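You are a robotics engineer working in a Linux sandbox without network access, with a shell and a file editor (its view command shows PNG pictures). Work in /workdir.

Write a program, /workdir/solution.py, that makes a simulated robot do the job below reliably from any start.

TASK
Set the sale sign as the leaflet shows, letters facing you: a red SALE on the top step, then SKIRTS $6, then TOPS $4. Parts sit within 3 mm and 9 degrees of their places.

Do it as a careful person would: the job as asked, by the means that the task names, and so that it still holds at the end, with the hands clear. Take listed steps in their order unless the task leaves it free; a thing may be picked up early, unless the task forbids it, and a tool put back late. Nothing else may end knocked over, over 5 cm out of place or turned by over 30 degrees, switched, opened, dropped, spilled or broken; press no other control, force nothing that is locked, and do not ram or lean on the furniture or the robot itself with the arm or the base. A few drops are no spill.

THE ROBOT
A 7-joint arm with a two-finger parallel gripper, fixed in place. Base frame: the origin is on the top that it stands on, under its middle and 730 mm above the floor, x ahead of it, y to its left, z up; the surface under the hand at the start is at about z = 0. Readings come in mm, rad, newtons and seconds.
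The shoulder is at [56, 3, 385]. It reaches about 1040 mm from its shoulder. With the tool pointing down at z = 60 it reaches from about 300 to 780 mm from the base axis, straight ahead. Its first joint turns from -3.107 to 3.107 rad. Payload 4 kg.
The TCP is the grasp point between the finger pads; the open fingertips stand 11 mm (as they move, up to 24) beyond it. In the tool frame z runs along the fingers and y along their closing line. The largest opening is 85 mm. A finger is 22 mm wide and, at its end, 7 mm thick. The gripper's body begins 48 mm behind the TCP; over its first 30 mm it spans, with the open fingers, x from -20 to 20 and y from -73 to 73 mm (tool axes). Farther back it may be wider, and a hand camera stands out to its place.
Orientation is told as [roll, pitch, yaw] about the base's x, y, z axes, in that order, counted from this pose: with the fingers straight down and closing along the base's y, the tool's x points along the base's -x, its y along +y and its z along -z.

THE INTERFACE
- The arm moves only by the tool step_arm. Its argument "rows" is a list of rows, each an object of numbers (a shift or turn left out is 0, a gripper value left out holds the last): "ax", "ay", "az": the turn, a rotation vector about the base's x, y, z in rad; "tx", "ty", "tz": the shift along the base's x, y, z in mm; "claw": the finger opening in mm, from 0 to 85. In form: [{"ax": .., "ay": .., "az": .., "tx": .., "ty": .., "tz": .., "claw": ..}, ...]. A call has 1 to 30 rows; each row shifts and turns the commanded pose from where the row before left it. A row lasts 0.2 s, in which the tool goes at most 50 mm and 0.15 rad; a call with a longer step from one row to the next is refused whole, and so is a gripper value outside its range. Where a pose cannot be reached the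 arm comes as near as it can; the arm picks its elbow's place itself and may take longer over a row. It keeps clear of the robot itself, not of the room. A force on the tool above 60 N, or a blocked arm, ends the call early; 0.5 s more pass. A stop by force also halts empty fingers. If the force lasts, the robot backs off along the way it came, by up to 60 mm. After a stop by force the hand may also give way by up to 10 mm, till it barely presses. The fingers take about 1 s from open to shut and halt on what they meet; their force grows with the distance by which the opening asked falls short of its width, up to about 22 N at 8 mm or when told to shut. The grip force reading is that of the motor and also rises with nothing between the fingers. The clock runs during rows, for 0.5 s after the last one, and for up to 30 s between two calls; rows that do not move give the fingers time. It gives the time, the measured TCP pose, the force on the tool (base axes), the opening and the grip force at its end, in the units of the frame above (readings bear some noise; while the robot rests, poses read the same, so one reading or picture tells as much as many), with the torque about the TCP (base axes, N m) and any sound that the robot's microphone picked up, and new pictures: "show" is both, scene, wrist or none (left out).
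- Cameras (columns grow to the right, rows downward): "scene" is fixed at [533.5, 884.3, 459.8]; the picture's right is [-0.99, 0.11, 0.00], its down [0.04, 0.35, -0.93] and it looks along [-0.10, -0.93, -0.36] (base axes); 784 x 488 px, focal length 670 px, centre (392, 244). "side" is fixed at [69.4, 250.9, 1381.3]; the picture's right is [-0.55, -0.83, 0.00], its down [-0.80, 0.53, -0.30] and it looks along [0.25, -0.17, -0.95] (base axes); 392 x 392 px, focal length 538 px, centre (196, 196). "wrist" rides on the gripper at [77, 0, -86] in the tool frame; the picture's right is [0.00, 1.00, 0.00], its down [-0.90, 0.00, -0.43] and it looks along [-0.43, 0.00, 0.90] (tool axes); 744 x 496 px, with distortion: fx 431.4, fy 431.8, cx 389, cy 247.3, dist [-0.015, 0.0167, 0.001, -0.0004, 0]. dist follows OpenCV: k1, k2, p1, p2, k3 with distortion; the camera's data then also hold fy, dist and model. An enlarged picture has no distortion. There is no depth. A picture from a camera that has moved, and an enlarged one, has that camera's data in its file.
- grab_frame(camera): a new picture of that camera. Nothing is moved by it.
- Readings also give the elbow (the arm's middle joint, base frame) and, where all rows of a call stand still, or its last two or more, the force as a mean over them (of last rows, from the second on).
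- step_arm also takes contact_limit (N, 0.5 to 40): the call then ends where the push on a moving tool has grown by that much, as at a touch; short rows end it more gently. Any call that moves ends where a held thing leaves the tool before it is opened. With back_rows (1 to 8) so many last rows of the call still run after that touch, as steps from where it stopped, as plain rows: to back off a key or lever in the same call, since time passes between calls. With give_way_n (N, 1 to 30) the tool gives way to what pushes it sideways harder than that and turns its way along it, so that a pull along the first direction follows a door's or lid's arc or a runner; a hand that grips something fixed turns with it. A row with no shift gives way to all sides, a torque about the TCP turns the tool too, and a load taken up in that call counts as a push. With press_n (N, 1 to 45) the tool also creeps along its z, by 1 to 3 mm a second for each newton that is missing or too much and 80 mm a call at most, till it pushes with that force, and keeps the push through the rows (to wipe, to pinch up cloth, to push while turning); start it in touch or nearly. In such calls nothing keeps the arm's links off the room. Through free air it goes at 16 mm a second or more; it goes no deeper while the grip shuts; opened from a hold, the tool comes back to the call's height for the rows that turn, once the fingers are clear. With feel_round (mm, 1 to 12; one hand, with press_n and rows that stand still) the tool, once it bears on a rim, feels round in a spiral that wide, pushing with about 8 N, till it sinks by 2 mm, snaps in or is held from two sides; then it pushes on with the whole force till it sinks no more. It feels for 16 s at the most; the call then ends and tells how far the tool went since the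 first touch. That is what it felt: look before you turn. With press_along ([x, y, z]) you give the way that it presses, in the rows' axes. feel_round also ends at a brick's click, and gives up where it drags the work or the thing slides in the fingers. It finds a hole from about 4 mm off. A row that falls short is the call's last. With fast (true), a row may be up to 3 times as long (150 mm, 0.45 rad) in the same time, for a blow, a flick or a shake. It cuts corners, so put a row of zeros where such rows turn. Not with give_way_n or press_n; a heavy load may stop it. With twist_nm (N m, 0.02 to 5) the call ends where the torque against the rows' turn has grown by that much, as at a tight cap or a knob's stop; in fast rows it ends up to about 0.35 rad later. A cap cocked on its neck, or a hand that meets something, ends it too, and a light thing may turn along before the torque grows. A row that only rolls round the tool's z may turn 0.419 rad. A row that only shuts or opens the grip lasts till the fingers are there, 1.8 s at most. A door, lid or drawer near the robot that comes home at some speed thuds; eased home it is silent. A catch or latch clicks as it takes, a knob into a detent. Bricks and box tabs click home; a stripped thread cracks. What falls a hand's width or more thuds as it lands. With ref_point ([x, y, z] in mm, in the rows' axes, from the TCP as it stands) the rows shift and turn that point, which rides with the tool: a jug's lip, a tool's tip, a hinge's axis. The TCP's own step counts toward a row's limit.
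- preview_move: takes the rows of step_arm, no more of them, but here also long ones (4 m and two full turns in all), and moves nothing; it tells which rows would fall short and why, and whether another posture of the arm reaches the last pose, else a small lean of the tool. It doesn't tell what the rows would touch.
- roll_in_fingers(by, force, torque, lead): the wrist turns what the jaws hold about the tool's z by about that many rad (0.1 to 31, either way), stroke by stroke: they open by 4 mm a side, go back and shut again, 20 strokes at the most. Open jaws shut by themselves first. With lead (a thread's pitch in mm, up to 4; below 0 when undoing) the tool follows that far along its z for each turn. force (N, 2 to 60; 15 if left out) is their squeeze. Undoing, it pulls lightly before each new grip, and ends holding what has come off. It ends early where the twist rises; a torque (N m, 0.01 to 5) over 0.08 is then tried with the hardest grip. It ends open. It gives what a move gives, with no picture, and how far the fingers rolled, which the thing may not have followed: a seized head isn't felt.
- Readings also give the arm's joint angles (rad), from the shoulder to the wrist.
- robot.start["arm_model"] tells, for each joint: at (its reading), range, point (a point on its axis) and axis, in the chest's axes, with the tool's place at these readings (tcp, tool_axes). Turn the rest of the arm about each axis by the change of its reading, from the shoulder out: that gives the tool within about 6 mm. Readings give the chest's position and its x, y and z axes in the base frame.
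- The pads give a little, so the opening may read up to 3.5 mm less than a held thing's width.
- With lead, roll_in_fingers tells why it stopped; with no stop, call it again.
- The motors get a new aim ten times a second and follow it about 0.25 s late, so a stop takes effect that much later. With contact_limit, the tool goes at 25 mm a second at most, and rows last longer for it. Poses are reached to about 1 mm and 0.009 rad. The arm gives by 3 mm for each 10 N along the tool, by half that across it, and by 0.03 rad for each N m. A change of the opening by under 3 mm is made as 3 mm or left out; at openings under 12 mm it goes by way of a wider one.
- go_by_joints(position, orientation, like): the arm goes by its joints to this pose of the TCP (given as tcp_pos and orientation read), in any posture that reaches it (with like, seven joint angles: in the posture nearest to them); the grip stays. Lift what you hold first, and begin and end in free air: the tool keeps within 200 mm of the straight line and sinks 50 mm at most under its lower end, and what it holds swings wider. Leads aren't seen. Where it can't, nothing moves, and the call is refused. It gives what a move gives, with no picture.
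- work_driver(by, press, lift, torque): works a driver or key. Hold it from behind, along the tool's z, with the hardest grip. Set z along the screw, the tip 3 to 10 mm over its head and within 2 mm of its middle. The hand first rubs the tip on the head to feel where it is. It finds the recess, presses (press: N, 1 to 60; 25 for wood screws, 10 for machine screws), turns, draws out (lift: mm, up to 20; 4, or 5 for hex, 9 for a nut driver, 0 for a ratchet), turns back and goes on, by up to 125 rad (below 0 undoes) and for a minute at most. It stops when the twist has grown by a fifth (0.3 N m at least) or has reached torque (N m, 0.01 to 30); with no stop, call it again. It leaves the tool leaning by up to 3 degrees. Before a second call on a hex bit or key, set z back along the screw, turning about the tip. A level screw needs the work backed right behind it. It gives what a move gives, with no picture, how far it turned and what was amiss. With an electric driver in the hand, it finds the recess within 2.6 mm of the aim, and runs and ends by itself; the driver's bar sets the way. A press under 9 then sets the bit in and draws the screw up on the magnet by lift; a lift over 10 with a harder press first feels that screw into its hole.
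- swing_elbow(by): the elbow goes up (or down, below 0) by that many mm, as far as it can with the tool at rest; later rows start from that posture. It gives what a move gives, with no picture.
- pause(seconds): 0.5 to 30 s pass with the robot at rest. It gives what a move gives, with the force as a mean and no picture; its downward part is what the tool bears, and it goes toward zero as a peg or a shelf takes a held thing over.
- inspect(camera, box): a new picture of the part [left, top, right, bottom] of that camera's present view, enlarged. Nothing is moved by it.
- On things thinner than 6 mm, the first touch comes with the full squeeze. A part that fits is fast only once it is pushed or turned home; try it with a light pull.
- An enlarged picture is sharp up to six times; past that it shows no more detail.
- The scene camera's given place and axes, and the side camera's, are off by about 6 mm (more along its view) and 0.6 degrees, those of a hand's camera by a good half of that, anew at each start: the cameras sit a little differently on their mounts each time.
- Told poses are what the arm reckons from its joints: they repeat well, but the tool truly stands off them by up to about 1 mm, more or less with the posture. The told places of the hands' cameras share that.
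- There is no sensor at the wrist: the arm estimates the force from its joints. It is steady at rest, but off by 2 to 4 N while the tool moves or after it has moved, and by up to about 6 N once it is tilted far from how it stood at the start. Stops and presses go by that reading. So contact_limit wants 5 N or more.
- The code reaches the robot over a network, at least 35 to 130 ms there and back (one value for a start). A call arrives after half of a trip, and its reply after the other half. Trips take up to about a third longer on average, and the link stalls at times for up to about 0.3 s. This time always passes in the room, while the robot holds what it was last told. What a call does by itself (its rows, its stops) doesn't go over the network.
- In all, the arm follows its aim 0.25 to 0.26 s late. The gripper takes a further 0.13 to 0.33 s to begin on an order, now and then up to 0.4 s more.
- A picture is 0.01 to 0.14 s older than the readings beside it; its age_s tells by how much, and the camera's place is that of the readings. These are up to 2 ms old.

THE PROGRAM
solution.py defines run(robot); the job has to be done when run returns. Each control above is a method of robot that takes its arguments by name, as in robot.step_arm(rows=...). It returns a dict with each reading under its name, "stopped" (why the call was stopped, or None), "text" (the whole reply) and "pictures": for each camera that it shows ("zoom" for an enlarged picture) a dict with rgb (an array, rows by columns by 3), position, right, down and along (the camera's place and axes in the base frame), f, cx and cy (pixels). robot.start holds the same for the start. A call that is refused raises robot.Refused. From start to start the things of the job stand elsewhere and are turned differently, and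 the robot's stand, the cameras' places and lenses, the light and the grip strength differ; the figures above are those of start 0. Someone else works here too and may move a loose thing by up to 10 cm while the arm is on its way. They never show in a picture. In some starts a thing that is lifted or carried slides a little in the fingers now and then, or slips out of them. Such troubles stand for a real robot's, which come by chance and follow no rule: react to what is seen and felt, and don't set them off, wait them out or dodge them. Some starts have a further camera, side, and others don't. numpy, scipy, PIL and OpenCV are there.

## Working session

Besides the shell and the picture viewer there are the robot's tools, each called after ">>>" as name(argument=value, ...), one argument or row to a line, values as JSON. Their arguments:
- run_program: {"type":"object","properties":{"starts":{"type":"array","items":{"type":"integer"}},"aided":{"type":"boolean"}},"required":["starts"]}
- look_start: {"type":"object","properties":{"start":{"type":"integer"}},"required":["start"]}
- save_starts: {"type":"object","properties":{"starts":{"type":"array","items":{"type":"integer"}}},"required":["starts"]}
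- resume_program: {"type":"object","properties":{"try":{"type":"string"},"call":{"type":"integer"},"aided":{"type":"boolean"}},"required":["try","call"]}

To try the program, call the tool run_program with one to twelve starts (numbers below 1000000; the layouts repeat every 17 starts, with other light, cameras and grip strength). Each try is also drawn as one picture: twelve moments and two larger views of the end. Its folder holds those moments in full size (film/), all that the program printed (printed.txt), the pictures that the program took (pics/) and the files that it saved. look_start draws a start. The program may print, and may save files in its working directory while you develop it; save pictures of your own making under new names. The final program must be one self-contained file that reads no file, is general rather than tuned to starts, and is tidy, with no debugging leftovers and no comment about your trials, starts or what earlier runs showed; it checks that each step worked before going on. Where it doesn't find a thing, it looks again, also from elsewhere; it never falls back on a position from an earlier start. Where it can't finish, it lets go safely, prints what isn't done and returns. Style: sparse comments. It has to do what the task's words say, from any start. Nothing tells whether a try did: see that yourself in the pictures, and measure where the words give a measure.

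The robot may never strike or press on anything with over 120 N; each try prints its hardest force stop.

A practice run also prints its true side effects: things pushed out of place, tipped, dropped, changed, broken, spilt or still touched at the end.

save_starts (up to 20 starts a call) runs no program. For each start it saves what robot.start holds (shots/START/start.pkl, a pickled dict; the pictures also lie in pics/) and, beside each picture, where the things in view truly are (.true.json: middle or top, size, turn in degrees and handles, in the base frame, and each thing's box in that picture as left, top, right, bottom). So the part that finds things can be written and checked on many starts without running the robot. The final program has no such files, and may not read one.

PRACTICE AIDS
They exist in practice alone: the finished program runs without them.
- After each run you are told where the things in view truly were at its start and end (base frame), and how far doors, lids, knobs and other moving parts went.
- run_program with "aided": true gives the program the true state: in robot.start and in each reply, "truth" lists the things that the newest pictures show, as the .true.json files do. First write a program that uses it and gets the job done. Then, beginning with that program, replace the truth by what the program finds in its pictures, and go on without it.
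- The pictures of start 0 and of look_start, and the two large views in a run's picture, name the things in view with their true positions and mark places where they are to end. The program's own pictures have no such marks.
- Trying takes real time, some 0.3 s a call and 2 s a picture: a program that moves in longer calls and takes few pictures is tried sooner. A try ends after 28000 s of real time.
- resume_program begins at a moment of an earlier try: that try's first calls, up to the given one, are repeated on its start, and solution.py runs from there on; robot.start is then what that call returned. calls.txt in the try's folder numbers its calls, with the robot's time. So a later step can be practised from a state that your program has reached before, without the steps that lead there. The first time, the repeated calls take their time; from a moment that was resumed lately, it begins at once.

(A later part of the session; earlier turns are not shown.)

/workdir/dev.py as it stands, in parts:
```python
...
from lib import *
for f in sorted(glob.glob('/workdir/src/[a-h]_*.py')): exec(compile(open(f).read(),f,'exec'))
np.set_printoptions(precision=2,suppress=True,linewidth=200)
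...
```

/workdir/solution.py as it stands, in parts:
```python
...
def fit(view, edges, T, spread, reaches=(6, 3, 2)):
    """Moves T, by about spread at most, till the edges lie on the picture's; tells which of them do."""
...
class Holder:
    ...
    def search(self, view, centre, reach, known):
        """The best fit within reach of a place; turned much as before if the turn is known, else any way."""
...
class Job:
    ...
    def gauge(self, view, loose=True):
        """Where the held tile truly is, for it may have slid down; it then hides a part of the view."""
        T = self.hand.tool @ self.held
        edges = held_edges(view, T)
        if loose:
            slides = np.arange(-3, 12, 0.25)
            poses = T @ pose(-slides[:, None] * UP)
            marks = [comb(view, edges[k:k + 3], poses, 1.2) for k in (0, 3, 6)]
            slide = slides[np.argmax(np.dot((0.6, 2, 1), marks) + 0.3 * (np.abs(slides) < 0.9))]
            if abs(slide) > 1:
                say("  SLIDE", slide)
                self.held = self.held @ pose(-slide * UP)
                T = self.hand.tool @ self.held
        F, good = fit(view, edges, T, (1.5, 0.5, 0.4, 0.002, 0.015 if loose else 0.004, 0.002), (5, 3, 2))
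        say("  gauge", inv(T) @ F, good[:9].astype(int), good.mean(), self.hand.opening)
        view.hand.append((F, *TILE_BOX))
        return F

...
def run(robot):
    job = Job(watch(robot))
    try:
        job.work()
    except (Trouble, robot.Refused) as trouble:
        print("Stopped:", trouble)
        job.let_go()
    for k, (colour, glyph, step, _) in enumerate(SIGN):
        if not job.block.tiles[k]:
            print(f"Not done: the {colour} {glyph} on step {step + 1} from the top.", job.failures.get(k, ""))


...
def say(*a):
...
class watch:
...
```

```bash
cd /workdir; cat src/f_stray.py src/z_debug.py src/y_drop.py
```

```text
def tile_marks():
    """Points on a centred tile's edges and faces, with the outward normals of the two faces that each lies on."""
    marks = []
    for a, b, c in ((0, 1, 2), (1, 2, 0), (2, 0, 1)):
        A, B, C = np.eye(3)[[a, b, c]]
        count = int(TILE[a] / 10) + 1
        for t, u, v in grid((np.arange(count) + 0.5) / count - 0.5, (-1, 1), (-1, 1)):
            marks.append([TILE * (t * A + u * B / 2 + v * C / 2), u * B, v * C])
        for t, u, v in grid((-1, 1), *[span(TILE[k] / 3, TILE[k] / 3) if k != 1 else [0] for k in (b, c)]):
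            marks.append([t * TILE * A / 2 + u * B + v * C, t * A, t * A])
    return np.array(marks, np.float32).transpose(1, 0, 2)


POINTS, FIRST, SECOND = tile_marks()
ALONG = np.cross(FIRST, SECOND)
ON_EDGE = ALONG.any(1)
SIDES = rot(np.pi / 2 * np.array([(0, 0, 0), (0, 1, 0), (1, 0, 0), (0, -1, 0), (-1, 0, 0), (0, 2, 0)]))
FOOT = pose(-UP * TILE[2] / 2)
PLAY = 10.0


def render(view, boxes):
    """For each pixel, the depth of the nearest box or of the bench, and a number for the face there."""
    w, h = view.size
    rays = np.c_[(grid(range(h), range(w))[:, ::-1] - view.centre) / view.focal, np.ones(w * h)]
    rays = (rays @ view.pose[:3, :3].T).reshape(h, w, 3)
    depth, face = view.eye[2] / np.maximum(-rays[..., 2], 0.1), np.zeros((h, w), np.float32)
    for n, (T, low, high) in enumerate(boxes):
        uv = view.pixels(apply(T, grid(*zip(low, high))))
        (left, top), (right, bottom) = np.clip([uv.min(0), uv.max(0) + 2], 0, view.size).astype(int)
        part = np.s_[top:bottom, left:right]
        t = (np.array([low, high]) - apply(inv(T), view.eye)) / (rays[part] @ T[:3, :3] + 1e-9)[..., None, :]
        near = t.min(-2)
        hit = (near.max(-1) > 0) & (near.max(-1) < np.minimum(t.max(-2).min(-1), depth[part]))
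        depth[part][hit], face[part][hit] = near.max(-1)[hit], 3 * n + 3 + near.argmax(-1)[hit]
    return depth, face


class Clues:
    """What a picture shows beyond the holders and their tiles: other edges, and a tile's colour."""

    def __init__(self, view, holders, colour):
        self.view, self.boxes, mouths = view, [], []
        for holder in holders:
            T, share = holder.settle(view, holder.pose, 0, 0)
            T = T if share > 0.4 else holder.pose
            self.boxes += holder.boxes(T)
            mouths += [(T @ pose(slot), SLOT * (-0.5, -0.5, 0), SLOT * (0.5, 0.5, 0.01)) for slot in holder.slots]
        depth, face = render(view, mouths + self.boxes + view.hand)
        self.depth = cv2.erode(depth.astype(np.float32), np.ones((3, 3))) + 4
        self.depth[[0, -1]] = self.depth[:, [0, -1]] = 0
        known = cv2.morphologyEx(face, cv2.MORPH_GRADIENT, np.ones((5, 5))) > 0
        image = cv2.GaussianBlur(np.log(view.rgb + 15), (0, 0), 0.8) * 1000
        dx, dy = np.gradient(image, axis=(1, 0))
        edge = cv2.Canny(dx.astype(np.int16), dy.astype(np.int16), 15, 35, L2gradient=True) > 0
        angle = np.arctan2((2 * dx * dy).sum(2), (dx * dx - dy * dy).sum(2)) + np.pi
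        maps = [edge & ~known & (np.abs(wrap(angle - k * np.pi / 6)) < 0.5) for k in range(12)]
        light, red, yellow = np.moveaxis(view.tone, -1, 0)
        maps.append({"red": red > 0.55, "yellow": (yellow - red > 0.33) & (yellow > 0.42),
                     "white": (red < 0.11) & (yellow < 0.2) & (light > -0.6)}[colour])
        self.gaps = np.array([cv2.distanceTransform(np.uint8(~m), cv2.DIST_L2, 3) for m in maps])
        self.known, self.white = known, colour == "white"

    def worth(self, poses, play):
        """The evidence for a tile centred at each of the poses, give or take play mm."""
        view = self.view
        local = (inv(view.pose) @ poses).astype(np.float32)
        R, centre = local[:, :3, :3], local[:, :3, 3]
        x, y, z = np.moveaxis(R @ POINTS.T + centre[..., None], 1, 0)
        dx, dy, dz = np.moveaxis(R @ ALONG.T, 1, 0)
        z = np.maximum(z, 20)
        x, y = x / z, y / z
        u = np.clip(x * view.focal[0] + view.centre[0] + 0.5, 0, view.size[0] - 1).astype(int)
        v = np.clip(y * view.focal[1] + view.centre[1] + 0.5, 0, view.size[1] - 1).astype(int)
        dx, dy = dx - x * dz, dy - y * dz
        layer = np.where(ON_EDGE, np.rint(np.arctan2(dy, dx) * 12 / np.pi).astype(int) % 12, 12)
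        met = 1 / (1 + (self.gaps[layer, v, u] / (0.7 + play * view.focal[0] / z)) ** 2)
        back = -unit(np.einsum("nji,nj->ni", R, centre))
        first, second = back @ FIRST.T, back @ SECOND.T
        weight = ramp(np.maximum(first, second), 0.03, 0.3) * (z < self.depth[v, u])
        outline = np.minimum(first, second) < 0.05
        edges = np.hypot(dx, dy) * np.where(outline, met - 0.4, 0.5 * met - 0.12) * np.where(self.known[v, u], 0.3, 1)
        upward = ramp(poses[:, 2, :3] @ FIRST.T, 0.5, 0.9) if self.white else 0.7
        return (weight * np.where(ON_EDGE, edges, upward * (met - 0.85))).sum(1)


class Ground:
    """The height of the holders and their tiles over the bench, in cells of 1 mm."""

    def __init__(self, holders):
        heights = np.zeros((2000, 2000), np.uint8)
        for holder in holders:
            hollows = [(holder.pose @ holder.seat(k), SLOT * (-0.5, -0.5, 0), SLOT * (0.5, 0.5, 0))
                       for k, tile in enumerate(holder.tiles) if not tile]
            for T, low, high in holder.boxes(holder.pose) + hollows:
                top = apply(T, grid(*zip(low, high))[[1, 3, 7, 5]])
                cv2.fillConvexPoly(heights, np.int32(16 * (top[:, 1::-1] + 1000)), top[0, 2], shift=4)
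        self.maps = {grow: cv2.dilate(heights, cv2.getStructuringElement(cv2.MORPH_ELLIPSE, (2 * grow + 1,) * 2))
                     for grow in (1, 4, 12)}
        self.maps[-2] = cv2.erode(heights, np.ones((5, 5)))

    def gaps(self, points, grow):
        cell = np.clip(points[..., :2] + 1000.5, 0, 1999).astype(int)
        return points[..., 2] - self.maps[grow][cell[..., 0], cell[..., 1]]


def evidence(clues, poses, play=0.7):
    """What several pictures agree on counts for more than what one of them shows."""
    marks = np.array([clue.worth(poses, play) for clue in clues])
    return (marks - 0.5 * np.maximum(marks - 3, 0)).sum(0)


def find_stray(clues, ground, bench, centre, reach):
    """Poses of a loose tile's middle that explain the pictures, some way apart and the best first."""
    rng = np.random.default_rng(len(clues))

    def worth(poses, play):
        gaps = ground.gaps(apply(poses, POINTS), -2)
        _, y, z = apply(inv(bench), poses[:, :3, 3]).T
        fault = 0.5 * np.clip(-gaps - 2, 0, 4).sum(1) + np.maximum(gaps.min(1) - 4, 0) + FAR * (y > 135 + 0.3 * z)
        return evidence(clues, poses, play) - fault

    def scatter(seeds, spread, n=5000):
        tilt = rng.normal(0, 0.5, (n, 3)) * (rng.random((n, 1)) < 0.5)
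        poses = pose(rng.choice(seeds[:, :3, 3], n) + rng.uniform(-spread, spread, (n, 3)),
                     rz(rng.uniform(0, np.pi, n)) @ rot(tilt) @ rng.choice(SIDES[:3], n))
        poses[:, 2, 3] -= ground.gaps(apply(poses, POINTS), -2).min(1)
        return poses, worth(poses, 3.5)

    def best(poses, marks, count, cell):
        poses = poses[np.argsort(-marks)]
        kinds = np.c_[poses[:, :2, 3], 30 * np.abs(poses[:, :3, 1])] // cell
        return poses[np.sort(np.unique(kinds, axis=0, return_index=True)[1])[:count]]

    poses = pose(centre[None])
    for spread, count, cell in ((reach, 60, 20), (15, 60, 20), (8, 1500, 3)):
        poses = best(*map(np.concatenate, zip(*[scatter(poses, spread) for _ in range(12)])), count, cell)
    for play, rounds, count in ((3, 15, 500), (2, 30, 150), (1.2, 60, 40), (0.7, 120, 40)):
        marks = worth(poses, play)
        for _ in range(rounds):
            step = rng.normal(0, play, (len(poses), 6)) * rng.integers(0, 2, (len(poses), 6)) * rng.uniform(0.3, 1.5)
            moved = poses @ pose(step[:, :3], rot(step[:, 3:] / 15))
            new = worth(moved, play)
            poses[new > marks], marks = moved[new > marks], np.maximum(new, marks)
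        poses = best(poses, marks, count, 3)
    near = np.linalg.norm(poses[:, None, :3, 3] - poses[:, :3, 3], axis=2) < 25
    return poses[~np.tril(near, -1).any(1)]


def at_rest(T, ground):
    """A tile's pose, set level on its support if it is nearly so."""
    up = T[:3, np.abs(T[2, :3]).argmax()]
    turn = np.cross(up * np.sign(up[2]), UP)
    level = pose(T[:3, 3], rot(turn) @ T[:3, :3])
    gap = ground.gaps(apply(level, POINTS), -2).min()
    return shifted(level, -gap * UP) if np.linalg.norm(turn) < 0.09 and abs(gap) < 4 else T


def right_way(T, tile, clues):
    """Of the four poses that a plain box has at T, the one that fits the glyph, and whether that was seen."""
    readings = []
    for flip in ((1, 1, 1), (-1, 1, -1), (1, -1, -1), (-1, -1, 1)):
        turned = T @ pose(R=np.diag(flip))
        face = apply(turned, grid(span(10, 5), [-TILE[1] / 2 - 1], span(10, 5) + 7))
        marks = [read_face(clue.view, turned @ FOOT, tile)[1] for clue in clues
                 if unit(face[0] - clue.view.eye) @ turned[:3, 1] > 0.3 and clue.view.sees(face, clue.boxes).mean() > 0.7]
        mark = max(marks, default=0.6)
        readings.append((mark + 0.01 * turned[2, 2], turned))
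    mark, T = max(readings, key=lambda reading: reading[0])
    return T, mark > 0.7


def finger_points(opening):
    points = np.vstack([grid(span(11, 5.5), (0, 7), np.linspace(-37, 0, 7)),
                        grid(span(8, 8), [13.5], np.linspace(-43, -6.5, 7)),
                        grid(span(14, 7), span(16, 8) + 16, (-55, -42)),
                        grid(span(20, 10), span(20, 10) + 22, (-75, -60))]) + (0, opening / 2, finger_tip(opening))
    return np.vstack([points, points * (1, -1, 1)])


BODY = (HAND[2:10, None, :3] + HAND[2:10, None, 3:] * unit(grid(*[(-1, 0, 1)] * 3))).reshape(-1, 3)


def way_up(tools):
    """The steepest direction that lies between the fingers."""
    across = tools[..., :3, 1]
    return unit(UP - across[..., 2:] * across)


def tightness(ground, tools, width):
    """0 where the fingers have ample room to come down and shut on that width, 1 where scant, FAR where none."""
    fingers = np.vstack([finger_points(width), finger_points(width + PLAY)])
    points = apply(tools, fingers)
    points = np.concatenate([points + rise * way_up(tools)[:, None] for rise in (0, 15, 30)], 1)
    clear = (ground.gaps(points, 1).min(1) > 1.2) & (ground.gaps(apply(tools, BODY), 12).min(1) > 5)
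    return np.where(clear & (tools[:, 2, 2] < -0.68), ground.gaps(points, 4).min(1) < 1.2, FAR)


def regrips(T, ground):
    """Ways to take up a loose tile and set it down nearer to upright, best first: (tool on the tile, width, rest)."""
    ways = []
    for a, b, c in ((0, 1, 2), (1, 2, 0), (2, 0, 1)):
        A, B, C = np.eye(3)[[a, b, c]]
        turn, u, v = grid(np.radians(range(0, 360, 15)), *[span(TILE[k] / 2 + 8, 1 if k == 1 else 4) for k in (b, c)]).T
        tips = pose(u[:, None] * B + v[:, None] * C, spin(A, turn) @ np.array([C, A, B]).T)
        tips = tips[(T @ tips)[:, 2, 2] < -0.68]
        area = 4 * np.all(np.abs(apply(tips, grid(span(10, 2), [0], range(-1, -30, -2)))) < TILE / 2, -1).sum(1)
        holds, area = tips[area > 30] @ pose(-finger_tip(TILE[a]) * UP), area[area > 30]
        for holds in (holds, holds @ pose(R=rz(np.pi))) if len(holds) else ():
            tools = T @ holds
            cost = (30 * tightness(ground, tools, TILE[a]) + 40 * (1 + tools[:, 2, 2]) - 0.15 * np.minimum(area, 200)
                    + 0.4 * np.linalg.norm(apply(holds, finger_tip(TILE[a]) * UP[None])[:, 0], axis=1) + 0.1 * TILE[a])
            for rest, to_go in zip(SIDES, (0, 1, 1, 1, 1, 2)):
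                lying = pose(UP * np.abs(rest[2] @ TILE) / 2, rest) @ holds
                clear = (apply(lying, finger_points(TILE[a]))[..., 2].min(1) > 1) & (apply(lying, BODY)[..., 2].min(1) > 5)
                total = cost + 100 * to_go + 40 * (1 + lying[:, 2, 2]) + FAR * (~clear | (lying[:, 2, 2] > -0.68))
                for lean in np.unique(lying[total < FAR / 2, 2, 0].round(2)):
                    k = np.argmin(total + FAR * (lying[:, 2, 0].round(2) != lean))
                    ways.append((total[k], holds[k], TILE[a], rest))
    return sorted(ways, key=lambda way: way[0])


import pickle, time
np.set_printoptions(precision=2, suppress=True, linewidth=200)
LAYOUT=[['wC','y$','wR','wS','wK','y5','wN','y6','wI','wS','wT',None],['wO','rS','y4','wT','y$','rA','rL','wS','y3','rE','wP',None]]
LOG = {"n": 0, "t": 0, "f": None}


def say(*a):
    out = []
    for x in a:
        if isinstance(x, np.ndarray) and x.shape == (4, 4):
            out.append("[%.2f %.2f %.2f | %.1f %.1f %.1f]" % (*x[:3, 3], *np.degrees(rotvec(x[:3, :3]))))
        elif isinstance(x, (float, np.floating)):
            out.append("%.2f" % x)
        else:
            out.append(str(x))
    if LOG["f"] is None:
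        LOG["f"] = open("log.txt", "w")
    LOG["f"].write("%d %.0fs %s\n" % (LOG["n"], LOG["t"], " ".join(out))); LOG["f"].flush()


class watch:
    def __init__(self, robot):
        self.r, self.start, self.Refused = robot, robot.start, robot.Refused
        self.f = open("calls.pkl", "wb")
        pickle.dump(("start", {}, robot.start), self.f)

    def __getattr__(self, name):
        def call(**k):
            if LOG["n"] > globals().get("CAP", 900): raise RuntimeError("practice cap")
            try:
                r = getattr(self.r, name)(**k)
            except self.Refused as e:
                say("REFUSED", name, e); pickle.dump((name, k, str(e)), self.f); raise
            LOG["n"] += 1; LOG["t"] = r.get("time", LOG["t"])
            if r.get("truth") and r.get("pictures"): LOG["truth"] = {k: t for k, t in enumerate(r["truth"]) if "tile" in t["name"]}
            q = dict(r); q["pictures"] = {c: dict(p, rgb=cv2.imencode(".png", p["rgb"])[1]) for c, p in (r.get("pictures") or {}).items()}
            pickle.dump((name, k, q), self.f); self.f.flush()
            if r.get("stopped"): say("STOP", name, r["stopped"], r.get("wrist_force"))
            if name == "preview_move" and "every row is in reach" not in r["text"].lower(): say("PREVIEW", r["text"])
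            if "sound" in r["text"].lower() or "heard" in r["text"].lower(): say("TEXT", r["text"][-300:].replace("\n", " | "))
            if "elbow" in r and r["elbow"][2] > 590: say("elbow", r["elbow"][2])
            return r
        return call


def dump(job, T):
    pickle.dump((LOG["n"], job.stray.tile, T, job.hand.offset, job.arm.bench, [(h.pose, list(h.tiles)) for h in job.holders]), open("found%04d.pkl" % LOG["n"], "wb"))
    near = [t for t in LOG.get("truth", {}).values() if np.linalg.norm(t["centre"] - T[:3, 3]) < 20]
    return [("err", (T[:3, 3] - t["centre"]).round(1).tolist(), t["tilt"]) for t in near]


RNG = np.random.default_rng(int(abs(hash(str(np.random.rand()))) % 1e6))
plain_bring = Job.bring


def dropping_bring(self, k):
    if RNG.random() < DROP and self.__dict__.setdefault("drops", {}).get(k, 0) < 1:
        self.drops[k] = 1
        hand = self.hand
        gate, q, room = (x[0] for x in approaches(hand.arm, (self.block.pose @ self.block.seat(k) @ GRASPS[self.style])[None]))
        t = np.clip(RNG.uniform(-0.3, 1.15), 0, 1)
        v = unit(gate[:3, 3] - hand.tool[:3, 3]) * (1, 1, 0) * RNG.uniform(0, 20) * (0 < t < 1)
        if room > 0 and t > 0:
            hand.travel(hand.q + t * (q - hand.q))
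        if t == 0:
            hand.glide(shifted(hand.aim, UP * -RNG.uniform(0, 60)))
        hand.holding = False
        rows = [dict(tx=v[0], ty=v[1], claw=20) for _ in range(4)]
        hand.note(self.robot.step_arm(rows=rows)); hand.aim = hand.tool
        hand.glide(shifted(hand.aim, UP * max(0, CARRY - hand.aim[2, 3])))
        say("DROPPED", self.load, k, round(t, 2), hand.tool[:3, 3])
        raise Slipped("dropped")
    return plain_bring(self, k)


Job.bring = dropping_bring
```

```bash
cd /workdir; cat > final.py <<'E'
import glob,re,ast
s=''.join(open(f).read() for f in sorted(glob.glob('/workdir/src/[a-h]_*.py')))
s=''.join(l for l in s.splitlines(True) if not l.strip().startswith('say('))
s=s.replace('watch(robot)','robot')
s=s.replace('F, good = fit(view, edges, T, (1.5, 0.5, 0.4, 0.002, 0.015 if loose else 0.004, 0.002), (5, 3, 2))','F, _ = fit(view, edges, T, (1.5, 0.5, 0.4, 0.002, 0.015 if loose else 0.004, 0.002), (5, 3, 2))')
s=re.sub(r'\n{4,}','\n\n\n',s)
ast.parse(s)
assert not re.search(r'\b(say|dump|watch)\(',s)
open('/workdir/solution.py','w').write(s)
print(len(s.splitlines()),'lines')
E
python final.py; python -c "import solution"; python -m pyflakes solution.py 2>&1 | head; cp solution.py fallback_1.py
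```

```text
1416 lines
python3.13: No module named pyflakes
```

>>> run_program(
  starts=[100,101,102,103,104,105,106,107,108,109],
)

```text
start 100: the program ran to its end; ended at 511 s after 330 calls; force stops 0; side effects: none; picture: runs/019_start100/film.png
truly, at the start (base frame, mm): sign block middle [383.0, -114.0, 28.0], turned -128.0 degrees; letter tile middle [137.0, -255.0, 27.0], turned -135.0 degrees; letter tile middle [178.0, -296.0, 27.0], turned -135.0 degrees; letter tile middle [147.0, -326.0, 27.0], turned -135.0 degrees; letter tile middle [219.0, -337.0, 27.0], turned -135.0 degrees; letter tile middle [643.0, 87.0, 27.0], turned -135.0 degrees; letter tile middle [633.0, 159.0, 27.0], turned -135.0 degrees; letter tile middle [674.0, 118.0, 27.0], turned -135.0 degrees; letter tile middle [531.0, 139.0, 27.0], turned -135.0 degrees; letter tile middle [76.0, -316.0, 27.0], turned -135.0 degrees; letter tile middle [500.0, 109.0, 27.0], turned -135.0 degrees; price tile middle [208.0, -266.0, 27.0], turned -135.0 degrees; price tile middle [541.0, 68.0, 27.0], turned -135.0 degrees; letter tile middle [613.0, 57.0, 27.0], turned -135.0 degrees; letter tile middle [167.0, -225.0, 27.0], turned -135.0 degrees; letter tile middle [188.0, -367.0, 27.0], turned -135.0 degrees
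truly, at the end (base frame, mm): sign block middle [383.0, -114.0, 28.0], turned -128.0 degrees; letter tile middle [457.0, -102.0, 67.0], turned -128.0 degrees; letter tile middle [434.0, -131.0, 67.0], turned -128.0 degrees; letter tile middle [411.0, -160.0, 67.0], turned -128.0 degrees; letter tile middle [388.0, -189.0, 67.0], turned -128.0 degrees; letter tile middle [360.0, -144.0, 47.0], turned -129.0 degrees; letter tile middle [451.0, -28.0, 47.0], turned -128.0 degrees; letter tile middle [428.0, -58.0, 47.0], turned -129.0 degrees; letter tile middle [405.0, -87.0, 47.0], turned -129.0 degrees; letter tile middle [435.0, 32.0, 27.0], turned -128.0 degrees; letter tile middle [474.0, 0.0, 47.0], turned -129.0 degrees; price tile middle [277.0, -168.0, 27.0], turned -128.0 degrees; price tile middle [293.0, -229.0, 47.0], turned -128.0 degrees; letter tile middle [383.0, -116.0, 47.0], turned -128.0 degrees; letter tile middle [412.0, 2.0, 27.0], turned -128.0 degrees; letter tile middle [389.0, -27.0, 27.0], turned -128.0 degrees

start 101: the program ran to its end; ended at 840 s after 412 calls; force stops 0; side effects: none; picture: runs/019_start101/film.png
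truly, at the start (base frame, mm): sign block middle [386.0, 129.0, 28.0], turned -90.0 degrees; letter tile middle [277.0, -134.0, 27.0], turned -90.0 degrees; letter tile middle [335.0, -134.0, 27.0], turned -90.0 degrees; letter tile middle [335.0, -177.0, 27.0], turned -90.0 degrees; letter tile middle [393.0, -134.0, 27.0], turned -90.0 degrees; letter tile middle [391.0, 467.0, 27.0], turned -95.0 degrees; letter tile middle [337.0, 514.0, 27.0], turned -95.0 degrees; letter tile middle [394.0, 509.0, 27.0], turned -95.0 degrees; letter tile middle [272.0, 433.0, 27.0], turned -95.0 degrees; letter tile middle [277.0, -220.0, 27.0], turned -90.0 degrees; letter tile middle [268.0, 390.0, 27.0], turned -95.0 degrees; price tile middle [335.0, -91.0, 27.0], turned -90.0 degrees; price tile middle [326.0, 386.0, 27.0], turned -95.0 degrees; letter tile middle [388.0, 424.0, 27.0], turned -95.0 degrees; letter tile middle [277.0, -91.0, 27.0], turned -90.0 degrees; letter tile middle [393.0, -177.0, 27.0], turned -90.0 degrees
truly, at the end (base frame, mm): sign block middle [386.0, 129.0, 28.0], turned -90.0 degrees; letter tile middle [435.0, 184.0, 67.0], turned -90.0 degrees; letter tile middle [435.0, 147.0, 67.0], turned -90.0 degrees; letter tile middle [435.0, 110.0, 67.0], turned -90.0 degrees; letter tile middle [436.0, 73.0, 67.0], turned -90.0 degrees; letter tile middle [385.0, 90.0, 47.0], turned -90.0 degrees; letter tile middle [385.0, 238.0, 47.0], turned -90.0 degrees; letter tile middle [385.0, 202.0, 47.0], turned -90.0 degrees; letter tile middle [385.0, 165.0, 47.0], turned -90.0 degrees; letter tile middle [336.0, 276.0, 27.0], turned -90.0 degrees; letter tile middle [385.0, 275.0, 47.0], turned -90.0 degrees; price tile middle [335.0, 20.0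, 27.0], turned -90.0 degrees; price tile middle [385.0, -17.0, 47.0], turned -90.0 degrees; letter tile middle [385.0, 127.0, 47.0], turned -90.0 degrees; letter tile middle [335.0, 238.0, 27.0], turned -90.0 degrees; letter tile middle [335.0, 201.0, 27.0], turned -90.0 degrees

start 102: the program ran to its end; ended at 610 s after 366 calls; force stops 0; side effects: none; picture: runs/019_start102/film.png
truly, at the start (base frame, mm): sign block middle [366.0, 34.0, 28.0], turned -141.0 degrees; letter tile middle [172.0, -149.0, 27.0], turned -135.0 degrees; letter tile middle [213.0, -190.0, 27.0], turned -135.0 degrees; letter tile middle [183.0, -220.0, 27.0], turned -135.0 degrees; letter tile middle [254.0, -231.0, 27.0], turned -135.0 degrees; letter tile middle [679.0, 197.0, 27.0], turned -134.0 degrees; letter tile middle [667.0, 268.0, 27.0], turned -134.0 degrees; letter tile middle [709.0, 228.0, 27.0], turned -134.0 degrees; letter tile middle [566.0, 247.0, 27.0], turned -134.0 degrees; letter tile middle [111.0, -210.0, 27.0], turned -135.0 degrees; letter tile middle [536.0, 216.0, 27.0], turned -134.0 degrees; price tile middle [244.0, -159.0, 27.0], turned -135.0 degrees; price tile middle [578.0, 176.0, 27.0], turned -134.0 degrees; letter tile middle [649.0, 166.0, 27.0], turned -134.0 degrees; letter tile middle [203.0, -118.0, 27.0], turned -135.0 degrees; letter tile middle [224.0, -261.0, 27.0], turned -135.0 degrees
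truly, at the end (base frame, mm): sign block middle [366.0, 34.0, 28.0], turned -141.0 degrees; letter tile middle [441.0, 30.0, 67.0], turned -141.0 degrees; letter tile middle [412.0, 7.0, 67.0], turned -141.0 degrees; letter tile middle [384.0, -16.0, 67.0], turned -141.0 degrees; letter tile middle [355.0, -40.0, 67.0], turned -141.0 degrees; letter tile middle [336.0, 9.0, 47.0], turned -141.0 degrees; letter tile middle [451.0, 102.0, 47.0], turned -141.0 degrees; letter tile middle [422.0, 79.0, 47.0], turned -141.0 degrees; letter tile middle [393.0, 56.0, 47.0], turned -141.0 degrees; letter tile middle [448.0, 165.0, 27.0], turned -141.0 degrees; letter tile middle [480.0, 126.0, 47.0], turned -141.0 degrees; price tile middle [250.0, 3.0, 27.0], turned -141.0 degrees; price tile middle [253.0, -58.0, 47.0], turned -141.0 degrees; letter tile middle [364.0, 33.0, 47.0], turned -141.0 degrees; letter tile middle [419.0, 141.0, 27.0], turned -141.0 degrees; letter tile middle [390.0, 117.0, 27.0], turned -141.0 degrees

start 103: the program ran to its end; ended at 618 s after 336 calls; force stops 0; side effects: none; picture: runs/019_start103/film.png
truly, at the start (base frame, mm): sign block middle [452.0, 55.0, 28.0], turned 132.0 degrees; letter tile middle [208.0, -184.0, 27.0], turned -135.0 degrees; letter tile middle [249.0, -225.0, 27.0], turned -135.0 degrees; letter tile middle [218.0, -256.0, 27.0], turned -135.0 degrees; letter tile middle [290.0, -266.0, 27.0], turned -135.0 degrees; letter tile middle [723.0, 168.0, 27.0], turned -138.0 degrees; letter tile middle [716.0, 239.0, 27.0], turned -138.0 degrees; letter tile middle [755.0, 197.0, 27.0], turned -138.0 degrees; letter tile middle [613.0, 224.0, 27.0], turned -138.0 degrees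; letter tile middle [147.0, -245.0, 27.0], turned -135.0 degrees; letter tile middle [582.0, 195.0, 27.0], turned -138.0 degrees; price tile middle [279.0, -195.0, 27.0], turned -135.0 degrees; price tile middle [621.0, 152.0, 27.0], turned -138.0 degrees; letter tile middle [692.0, 138.0, 27.0], turned -138.0 degrees; letter tile middle [238.0, -154.0, 27.0], turned -135.0 degrees; letter tile middle [259.0, -297.0, 27.0], turned -135.0 degrees
truly, at the end (base frame, mm): sign block middle [452.0, 55.0, 28.0], turned 132.0 degrees; letter tile middle [452.0, -20.0, 67.0], turned 132.0 degrees; letter tile middle [428.0, 7.0, 67.0], turned 132.0 degrees; letter tile middle [402.0, 35.0, 67.0], turned 132.0 degrees; letter tile middle [378.0, 63.0, 67.0], turned 132.0 degrees; letter tile middle [426.0, 83.0, 47.0], turned 132.0 degrees; letter tile middle [525.0, -26.0, 47.0], turned 132.0 degrees; letter tile middle [501.0, 1.0, 47.0], turned 132.0 degrees; letter tile middle [476.0, 29.0, 47.0], turned 132.0 degrees; letter tile middle [587.0, -20.0, 27.0], turned 132.0 degrees; letter tile middle [549.0, -53.0, 47.0], turned 132.0 degrees; price tile middle [417.0, 169.0, 27.0], turned 132.0 degrees; price tile middle [355.0, 163.0, 47.0], turned 132.0 degrees; letter tile middle [451.0, 56.0, 47.0], turned 132.0 degrees; letter tile middle [562.0, 7.0, 27.0], turned 132.0 degrees; letter tile middle [537.0, 35.0, 27.0], turned 132.0 degrees

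start 104: the program ran to its end; ended at 1546 s after 601 calls; force stops 0; side effects: none; picture: runs/019_start104/film.png
truly, at the start (base frame, mm): sign block middle [389.0, 143.0, 28.0], turned -90.0 degrees; letter tile middle [273.0, -119.0, 27.0], turned -95.0 degrees; letter tile middle [331.0, -124.0, 27.0], turned -95.0 degrees; letter tile middle [328.0, -166.0, 27.0], turned -95.0 degrees; letter tile middle [389.0, -128.0, 27.0], turned -95.0 degrees; letter tile middle [390.0, 486.0, 27.0], turned -87.0 degrees; letter tile middle [330.0, 525.0, 27.0], turned -87.0 degrees; letter tile middle [388.0, 529.0, 27.0], turned -87.0 degrees; letter tile middle [277.0, 436.0, 27.0], turned -87.0 degrees; letter tile middle [266.0, -205.0, 27.0], turned -95.0 degrees; letter tile middle [279.0, 393.0, 27.0], turned -87.0 degrees; price tile middle [334.0, -81.0, 27.0], turned -95.0 degrees; price tile middle [337.0, 397.0, 27.0], turned -87.0 degrees; letter tile middle [393.0, 443.0, 27.0], turned -87.0 degrees; letter tile middle [277.0, -76.0, 27.0], turned -95.0 degrees; letter tile middle [385.0, -171.0, 27.0], turned -95.0 degrees
truly, at the end (base frame, mm): sign block middle [390.0, 143.0, 28.0], turned -90.0 degrees; letter tile middle [441.0, 198.0, 67.0], turned -91.0 degrees; letter tile middle [440.0, 161.0, 67.0], turned -90.0 degrees; letter tile middle [440.0, 125.0, 67.0], turned -91.0 degrees; letter tile middle [440.0, 88.0, 67.0], turned -91.0 degrees; letter tile middle [390.0, 105.0, 47.0], turned -90.0 degrees; letter tile middle [390.0, 253.0, 47.0], turned -90.0 degrees; letter tile middle [391.0, 216.0, 47.0], turned -90.0 degrees; letter tile middle [390.0, 178.0, 47.0], turned -90.0 degrees; letter tile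 middle [341.0, 289.0, 27.0], turned -90.0 degrees; letter tile middle [391.0, 289.0, 47.0], turned -91.0 degrees; price tile middle [340.0, 35.0, 27.0], turned -90.0 degrees; price tile middle [389.0, -3.0, 47.0], turned -91.0 degrees; letter tile middle [390.0, 141.0, 47.0], turned -91.0 degrees; letter tile middle [341.0, 252.0, 27.0], turned -90.0 degrees; letter tile middle [341.0, 216.0, 27.0], turned -91.0 degrees

start 105: the program ran to its end; ended at 525 s after 325 calls; force stops 0; side effects: none; picture: runs/019_start105/film.png
truly, at the start (base frame, mm): sign block middle [369.0, -165.0, 28.0], turned -145.0 degrees; letter tile middle [102.0, -290.0, 27.0], turned -135.0 degrees; letter tile middle [143.0, -331.0, 27.0], turned -135.0 degrees; letter tile middle [112.0, -362.0, 27.0], turned -135.0 degrees; letter tile middle [184.0, -372.0, 27.0], turned -135.0 degrees; letter tile middle [614.0, 54.0, 27.0], turned -133.0 degrees; letter tile middle [601.0, 125.0, 27.0], turned -133.0 degrees; letter tile middle [644.0, 86.0, 27.0], turned -133.0 degrees; letter tile middle [500.0, 102.0, 27.0], turned -133.0 degrees; letter tile middle [41.0, -351.0, 27.0], turned -135.0 degrees; letter tile middle [471.0, 70.0, 27.0], turned -133.0 degrees; price tile middle [173.0, -301.0, 27.0], turned -135.0 degrees; price tile middle [513.0, 31.0, 27.0], turned -133.0 degrees; letter tile middle [585.0, 23.0, 27.0], turned -133.0 degrees; letter tile middle [132.0, -260.0, 27.0], turned -135.0 degrees; letter tile middle [153.0, -403.0, 27.0], turned -135.0 degrees
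truly, at the end (base frame, mm): sign block middle [369.0, -165.0, 28.0], turned -145.0 degrees; letter tile middle [443.0, -173.0, 67.0], turned -144.0 degrees; letter tile middle [413.0, -195.0, 67.0], turned -144.0 degrees; letter tile middle [383.0, -216.0, 67.0], turned -145.0 degrees; letter tile middle [353.0, -238.0, 67.0], turned -144.0 degrees; letter tile middle [337.0, -188.0, 47.0], turned -144.0 degrees; letter tile middle [458.0, -102.0, 47.0], turned -144.0 degrees; letter tile middle [427.0, -124.0, 47.0], turned -144.0 degrees; letter tile middle [397.0, -145.0, 47.0], turned -144.0 degrees; letter tile middle [458.0, -40.0, 27.0], turned -144.0 degrees; letter tile middle [487.0, -81.0, 47.0], turned -144.0 degrees; price tile middle [251.0, -187.0, 27.0], turned -144.0 degrees; price tile middle [250.0, -249.0, 47.0], turned -145.0 degrees; letter tile middle [367.0, -166.0, 47.0], turned -144.0 degrees; letter tile middle [429.0, -61.0, 27.0], turned -144.0 degrees; letter tile middle [398.0, -83.0, 27.0], turned -144.0 degrees

start 106: the program ran to its end; ended at 560 s after 349 calls; force stops 0; side effects: none; picture: runs/019_start106/film.png
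truly, at the start (base frame, mm): sign block middle [415.0, -82.0, 28.0], turned -131.0 degrees; letter tile middle [172.0, -219.0, 27.0], turned -135.0 degrees; letter tile middle [213.0, -260.0, 27.0], turned -135.0 degrees; letter tile middle [183.0, -291.0, 27.0], turned -135.0 degrees; letter tile middle [254.0, -301.0, 27.0], turned -135.0 degrees; letter tile middle [680.0, 123.0, 27.0], turned -141.0 degrees; letter tile middle [677.0, 195.0, 27.0], turned -141.0 degrees; letter tile middle [714.0, 150.0, 27.0], turned -141.0 degrees; letter tile middle [574.0, 186.0, 27.0], turned -141.0 degrees; letter tile middle [111.0, -280.0, 27.0], turned -135.0 degrees; letter tile middle [540.0, 158.0, 27.0], turned -141.0 degrees; price tile middle [244.0, -230.0, 27.0], turned -135.0 degrees; price tile middle [577.0, 113.0, 27.0], turned -141.0 degrees; letter tile middle [647.0, 96.0, 27.0], turned -141.0 degrees; letter tile middle [203.0, -189.0, 27.0], turned -135.0 degrees; letter tile middle [224.0, -332.0, 27.0], turned -135.0 degrees
truly, at the end (base frame, mm): sign block middle [416.0, -82.0, 28.0], turned -131.0 degrees; letter tile middle [490.0, -74.0, 67.0], turned -132.0 degrees; letter tile middle [466.0, -102.0, 67.0], turned -132.0 degrees; letter tile middle [441.0, -130.0, 67.0], turned -132.0 degrees; letter tile middle [417.0, -158.0, 67.0], turned -132.0 degrees; letter tile middle [390.0, -112.0, 47.0], turned -132.0 degrees; letter tile middle [488.0, -1.0, 47.0], turned -132.0 degrees; letter tile middle [464.0, -29.0, 47.0], turned -132.0 degrees; letter tile middle [439.0, -56.0, 47.0], turned -132.0 degrees; letter tile middle [475.0, 60.0, 27.0], turned -132.0 degrees; letter tile middle [512.0, 27.0, 47.0], turned -132.0 degrees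; price tile middle [307.0, -131.0, 27.0], turned -132.0 degrees; price tile middle [320.0, -192.0, 47.0], turned -131.0 degrees; letter tile middle [415.0, -85.0, 47.0], turned -132.0 degrees; letter tile middle [451.0, 32.0, 27.0], turned -131.0 degrees; letter tile middle [427.0, 5.0, 27.0], turned -131.0 degrees

start 107: the program ran to its end; ended at 525 s after 331 calls; force stops 0; side effects: none; picture: runs/019_start107/film.png
truly, at the start (base frame, mm): sign block middle [389.0, 158.0, 28.0], turned -89.0 degrees; letter tile middle [268.0, -133.0, 27.0], turned -86.0 degrees; letter tile middle [326.0, -129.0, 27.0], turned -86.0 degrees; letter tile middle [329.0, -172.0, 27.0], turned -86.0 degrees; letter tile middle [384.0, -125.0, 27.0], turned -86.0 degrees; letter tile middle [403.0, 468.0, 27.0], turned -90.0 degrees; letter tile middle [346.0, 512.0, 27.0], turned -90.0 degrees; letter tile middle [404.0, 511.0, 27.0], turned -90.0 degrees; letter tile middle [287.0, 426.0, 27.0], turned -90.0 degrees; letter tile middle [274.0, -219.0, 27.0], turned -86.0 degrees; letter tile middle [287.0, 383.0, 27.0], turned -90.0 degrees; price tile middle [323.0, -86.0, 27.0], turned -86.0 degrees; price tile middle [345.0, 383.0, 27.0], turned -90.0 degrees; letter tile middle [403.0, 425.0, 27.0], turned -90.0 degrees; letter tile middle [265.0, -90.0, 27.0], turned -86.0 degrees; letter tile middle [387.0, -168.0, 27.0], turned -86.0 degrees
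truly, at the end (base frame, mm): sign block middle [389.0, 158.0, 28.0], turned -89.0 degrees; letter tile middle [437.0, 215.0, 67.0], turned -88.0 degrees; letter tile middle [438.0, 178.0, 67.0], turned -89.0 degrees; letter tile middle [439.0, 140.0, 67.0], turned -89.0 degrees; letter tile middle [440.0, 103.0, 67.0], turned -89.0 degrees; letter tile middle [390.0, 119.0, 47.0], turned -89.0 degrees; letter tile middle [386.0, 267.0, 47.0], turned -89.0 degrees; letter tile middle [387.0, 230.0, 47.0], turned -89.0 degrees; letter tile middle [388.0, 193.0, 47.0], turned -89.0 degrees; letter tile middle [335.0, 303.0, 27.0], turned -89.0 degrees; letter tile middle [385.0, 304.0, 47.0], turned -89.0 degrees; price tile middle [341.0, 48.0, 27.0], turned -89.0 degrees; price tile middle [392.0, 12.0, 47.0], turned -89.0 degrees; letter tile middle [389.0, 156.0, 47.0], turned -89.0 degrees; letter tile middle [336.0, 266.0, 27.0], turned -89.0 degrees; letter tile middle [337.0, 229.0, 27.0], turned -89.0 degrees

start 108: the program ran to its end; ended at 546 s after 332 calls; force stops 0; side effects: none; picture: runs/019_start108/film.png
truly, at the start (base frame, mm): sign block middle [373.0, 160.0, 28.0], turned -93.0 degrees; letter tile middle [277.0, -134.0, 27.0], turned -90.0 degrees; letter tile middle [335.0, -134.0, 27.0], turned -90.0 degrees; letter tile middle [335.0, -177.0, 27.0], turned -90.0 degrees; letter tile middle [393.0, -134.0, 27.0], turned -90.0 degrees; letter tile middle [389.0, 467.0, 27.0], turned -93.0 degrees; letter tile middle [333.0, 512.0, 27.0], turned -93.0 degrees; letter tile middle [391.0, 510.0, 27.0], turned -93.0 degrees; letter tile middle [271.0, 429.0, 27.0], turned -93.0 degrees; letter tile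 middle [277.0, -220.0, 27.0], turned -90.0 degrees; letter tile middle [269.0, 386.0, 27.0], turned -93.0 degrees; price tile middle [335.0, -91.0, 27.0], turned -90.0 degrees; price tile middle [327.0, 383.0, 27.0], turned -93.0 degrees; letter tile middle [387.0, 424.0, 27.0], turned -93.0 degrees; letter tile middle [277.0, -91.0, 27.0], turned -90.0 degrees; letter tile middle [393.0, -177.0, 27.0], turned -90.0 degrees
truly, at the end (base frame, mm): sign block middle [373.0, 160.0, 28.0], turned -93.0 degrees; letter tile middle [426.0, 214.0, 67.0], turned -93.0 degrees; letter tile middle [423.0, 177.0, 67.0], turned -93.0 degrees; letter tile middle [422.0, 140.0, 67.0], turned -93.0 degrees; letter tile middle [420.0, 102.0, 67.0], turned -93.0 degrees; letter tile middle [371.0, 122.0, 47.0], turned -93.0 degrees; letter tile middle [378.0, 269.0, 47.0], turned -93.0 degrees; letter tile middle [376.0, 233.0, 47.0], turned -93.0 degrees; letter tile middle [374.0, 196.0, 47.0], turned -93.0 degrees; letter tile middle [330.0, 309.0, 27.0], turned -93.0 degrees; letter tile middle [380.0, 306.0, 47.0], turned -93.0 degrees; price tile middle [317.0, 54.0, 27.0], turned -93.0 degrees; price tile middle [366.0, 15.0, 47.0], turned -93.0 degrees; letter tile middle [373.0, 159.0, 47.0], turned -93.0 degrees; letter tile middle [328.0, 272.0, 27.0], turned -93.0 degrees; letter tile middle [326.0, 235.0, 27.0], turned -93.0 degrees

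start 109: the program ran to its end; ended at 537 s after 330 calls; force stops 0; side effects: none; picture: runs/019_start109/film.png
truly, at the start (base frame, mm): sign block middle [417.0, -137.0, 28.0], turned -139.0 degrees; letter tile middle [133.0, -234.0, 27.0], turned -137.0 degrees; letter tile middle [173.0, -276.0, 27.0], turned -137.0 degrees; letter tile middle [142.0, -306.0, 27.0], turned -137.0 degrees; letter tile middle [213.0, -318.0, 27.0], turned -137.0 degrees; letter tile middle [643.0, 78.0, 27.0], turned -140.0 degrees; letter tile middle [639.0, 150.0, 27.0], turned -140.0 degrees; letter tile middle [676.0, 105.0, 27.0], turned -140.0 degrees; letter tile middle [536.0, 140.0, 27.0], turned -140.0 degrees; letter tile middle [71.0, -293.0, 27.0], turned -137.0 degrees; letter tile middle [503.0, 112.0, 27.0], turned -140.0 degrees; price tile middle [205.0, -247.0, 27.0], turned -137.0 degrees; price tile middle [540.0, 68.0, 27.0], turned -140.0 degrees; letter tile middle [610.0, 50.0, 27.0], turned -140.0 degrees; letter tile middle [165.0, -204.0, 27.0], turned -137.0 degrees; letter tile middle [182.0, -348.0, 27.0], turned -137.0 degrees
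truly, at the end (base frame, mm): sign block middle [417.0, -138.0, 28.0], turned -139.0 degrees; letter tile middle [491.0, -140.0, 67.0], turned -139.0 degrees; letter tile middle [463.0, -163.0, 67.0], turned -139.0 degrees; letter tile middle [435.0, -188.0, 67.0], turned -139.0 degrees; letter tile middle [407.0, -212.0, 67.0], turned -140.0 degrees; letter tile middle [387.0, -163.0, 47.0], turned -140.0 degrees; letter tile middle [499.0, -67.0, 47.0], turned -139.0 degrees; letter tile middle [471.0, -91.0, 47.0], turned -139.0 degrees; letter tile middle [443.0, -115.0, 47.0], turned -139.0 degrees; letter tile middle [495.0, -5.0, 27.0], turned -139.0 degrees; letter tile middle [527.0, -43.0, 47.0], turned -139.0 degrees; price tile middle [301.0, -171.0, 27.0], turned -139.0 degrees; price tile middle [306.0, -233.0, 47.0], turned -139.0 degrees; letter tile middle [416.0, -139.0, 47.0], turned -139.0 degrees; letter tile middle [466.0, -29.0, 27.0], turned -139.0 degrees; letter tile middle [438.0, -53.0, 27.0], turned -139.0 degrees
```

View /workdir/runs/019_start103/film.png

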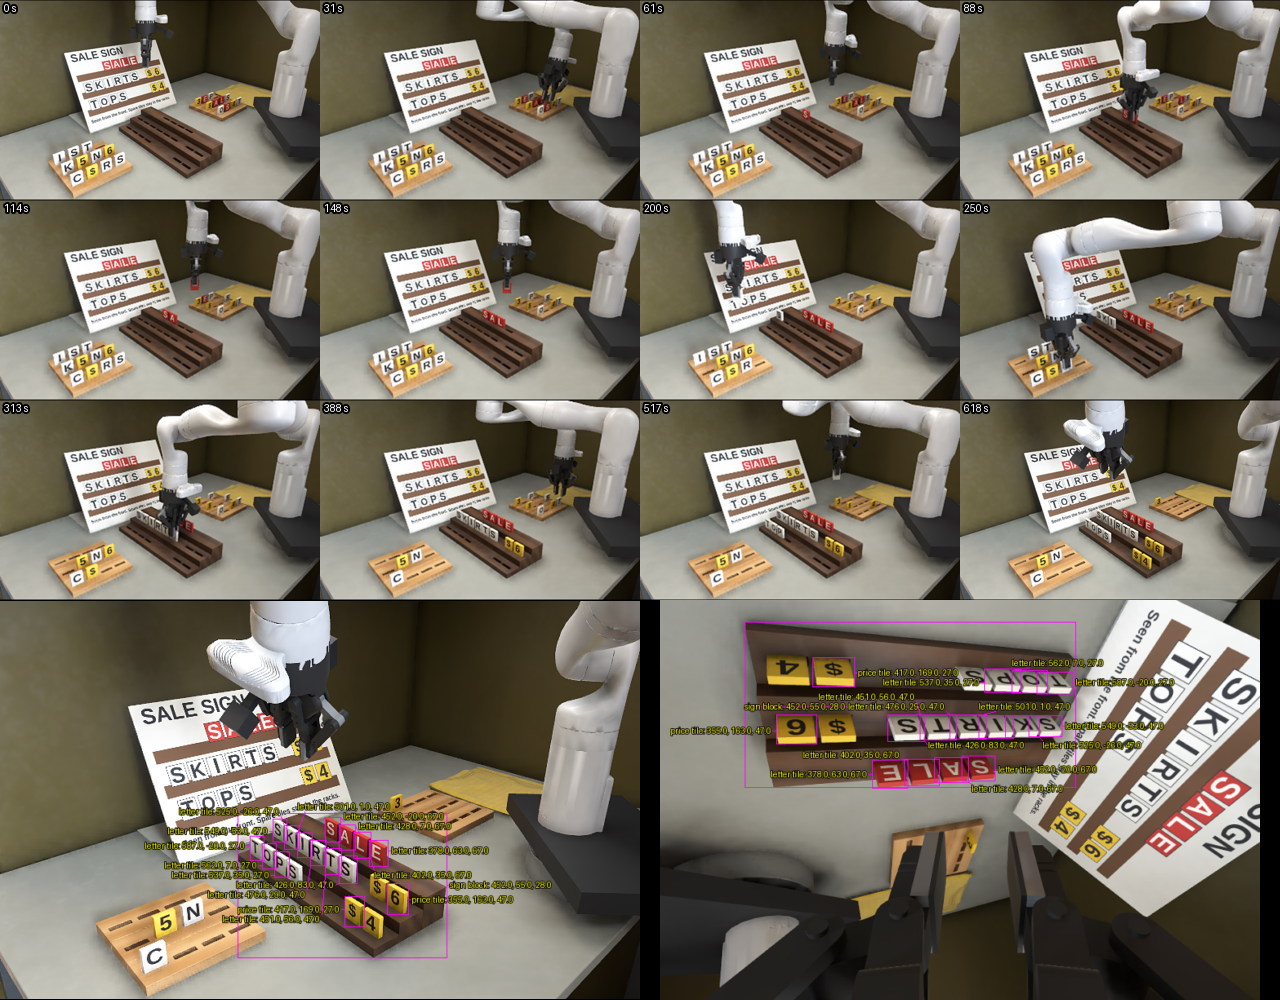

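```bash
cd /workdir; ls runs/019_start104 runs/019_start104/film; ls runs/019_start104/pics | wc -l; cat runs/019_start*/printed.txt; head -5 runs/019_start104/calls.txt | cut -c1-250; for d in runs/019_*; do echo $d $(grep -ciE "stopped|left the tool|thud" $d/calls.txt); done
```

```text
runs/019_start104:
calls.txt
film
film.png
pics
printed.txt
solution.py

runs/019_start104/film:
00_0s.png
01_41s.png
02_97s.png
03_138s.png
04_193s.png
05_272s.png
06_427s.png
07_650s.png
08_887s.png
09_1071s.png
10_1349s.png
11_1546s.png
582
1 1.3 s step_arm
2 1.3 s grab_frame
3 3.4 s step_arm
4 9.4 s go_by_joints
5 13.2 s go_by_joints
runs/019_start100 0
runs/019_start101 0
runs/019_start102 0
runs/019_start103 0
runs/019_start104 0
runs/019_start105 0
runs/019_start106 0
runs/019_start107 0
runs/019_start108 0
runs/019_start109 0
```

```bash
cd /workdir; cat > ends.py <<'E'
import sys,glob,cv2,numpy as np
ds=sorted(glob.glob('runs/%s_*'%sys.argv[1]),key=lambda d:int(d.split('start')[1]))
ims=[]
for d in ds:
    f=sorted(glob.glob(d+'/pics/*wrist*.png'),key=lambda f:int(f.split('/')[-1].split('_')[0]))[-1]
    im=cv2.imread(f)[:330]
    im=cv2.resize(im,None,fx=0.62,fy=0.62,interpolation=cv2.INTER_AREA)
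    cv2.putText(im,d.split('_')[1],(4,14),0,0.5,(0,255,255),1)
    ims.append(im)
while len(ims)%3: ims.append(0*ims[0])
cv2.imwrite('v/ends.png',np.vstack([np.hstack(ims[i:i+3]) for i in range(0,len(ims),3)]))
E
python ends.py 019; ls runs/019_start104/pics | head -4
```

```text
000_scene.json
000_scene.png
000_side.json
000_side.png
```

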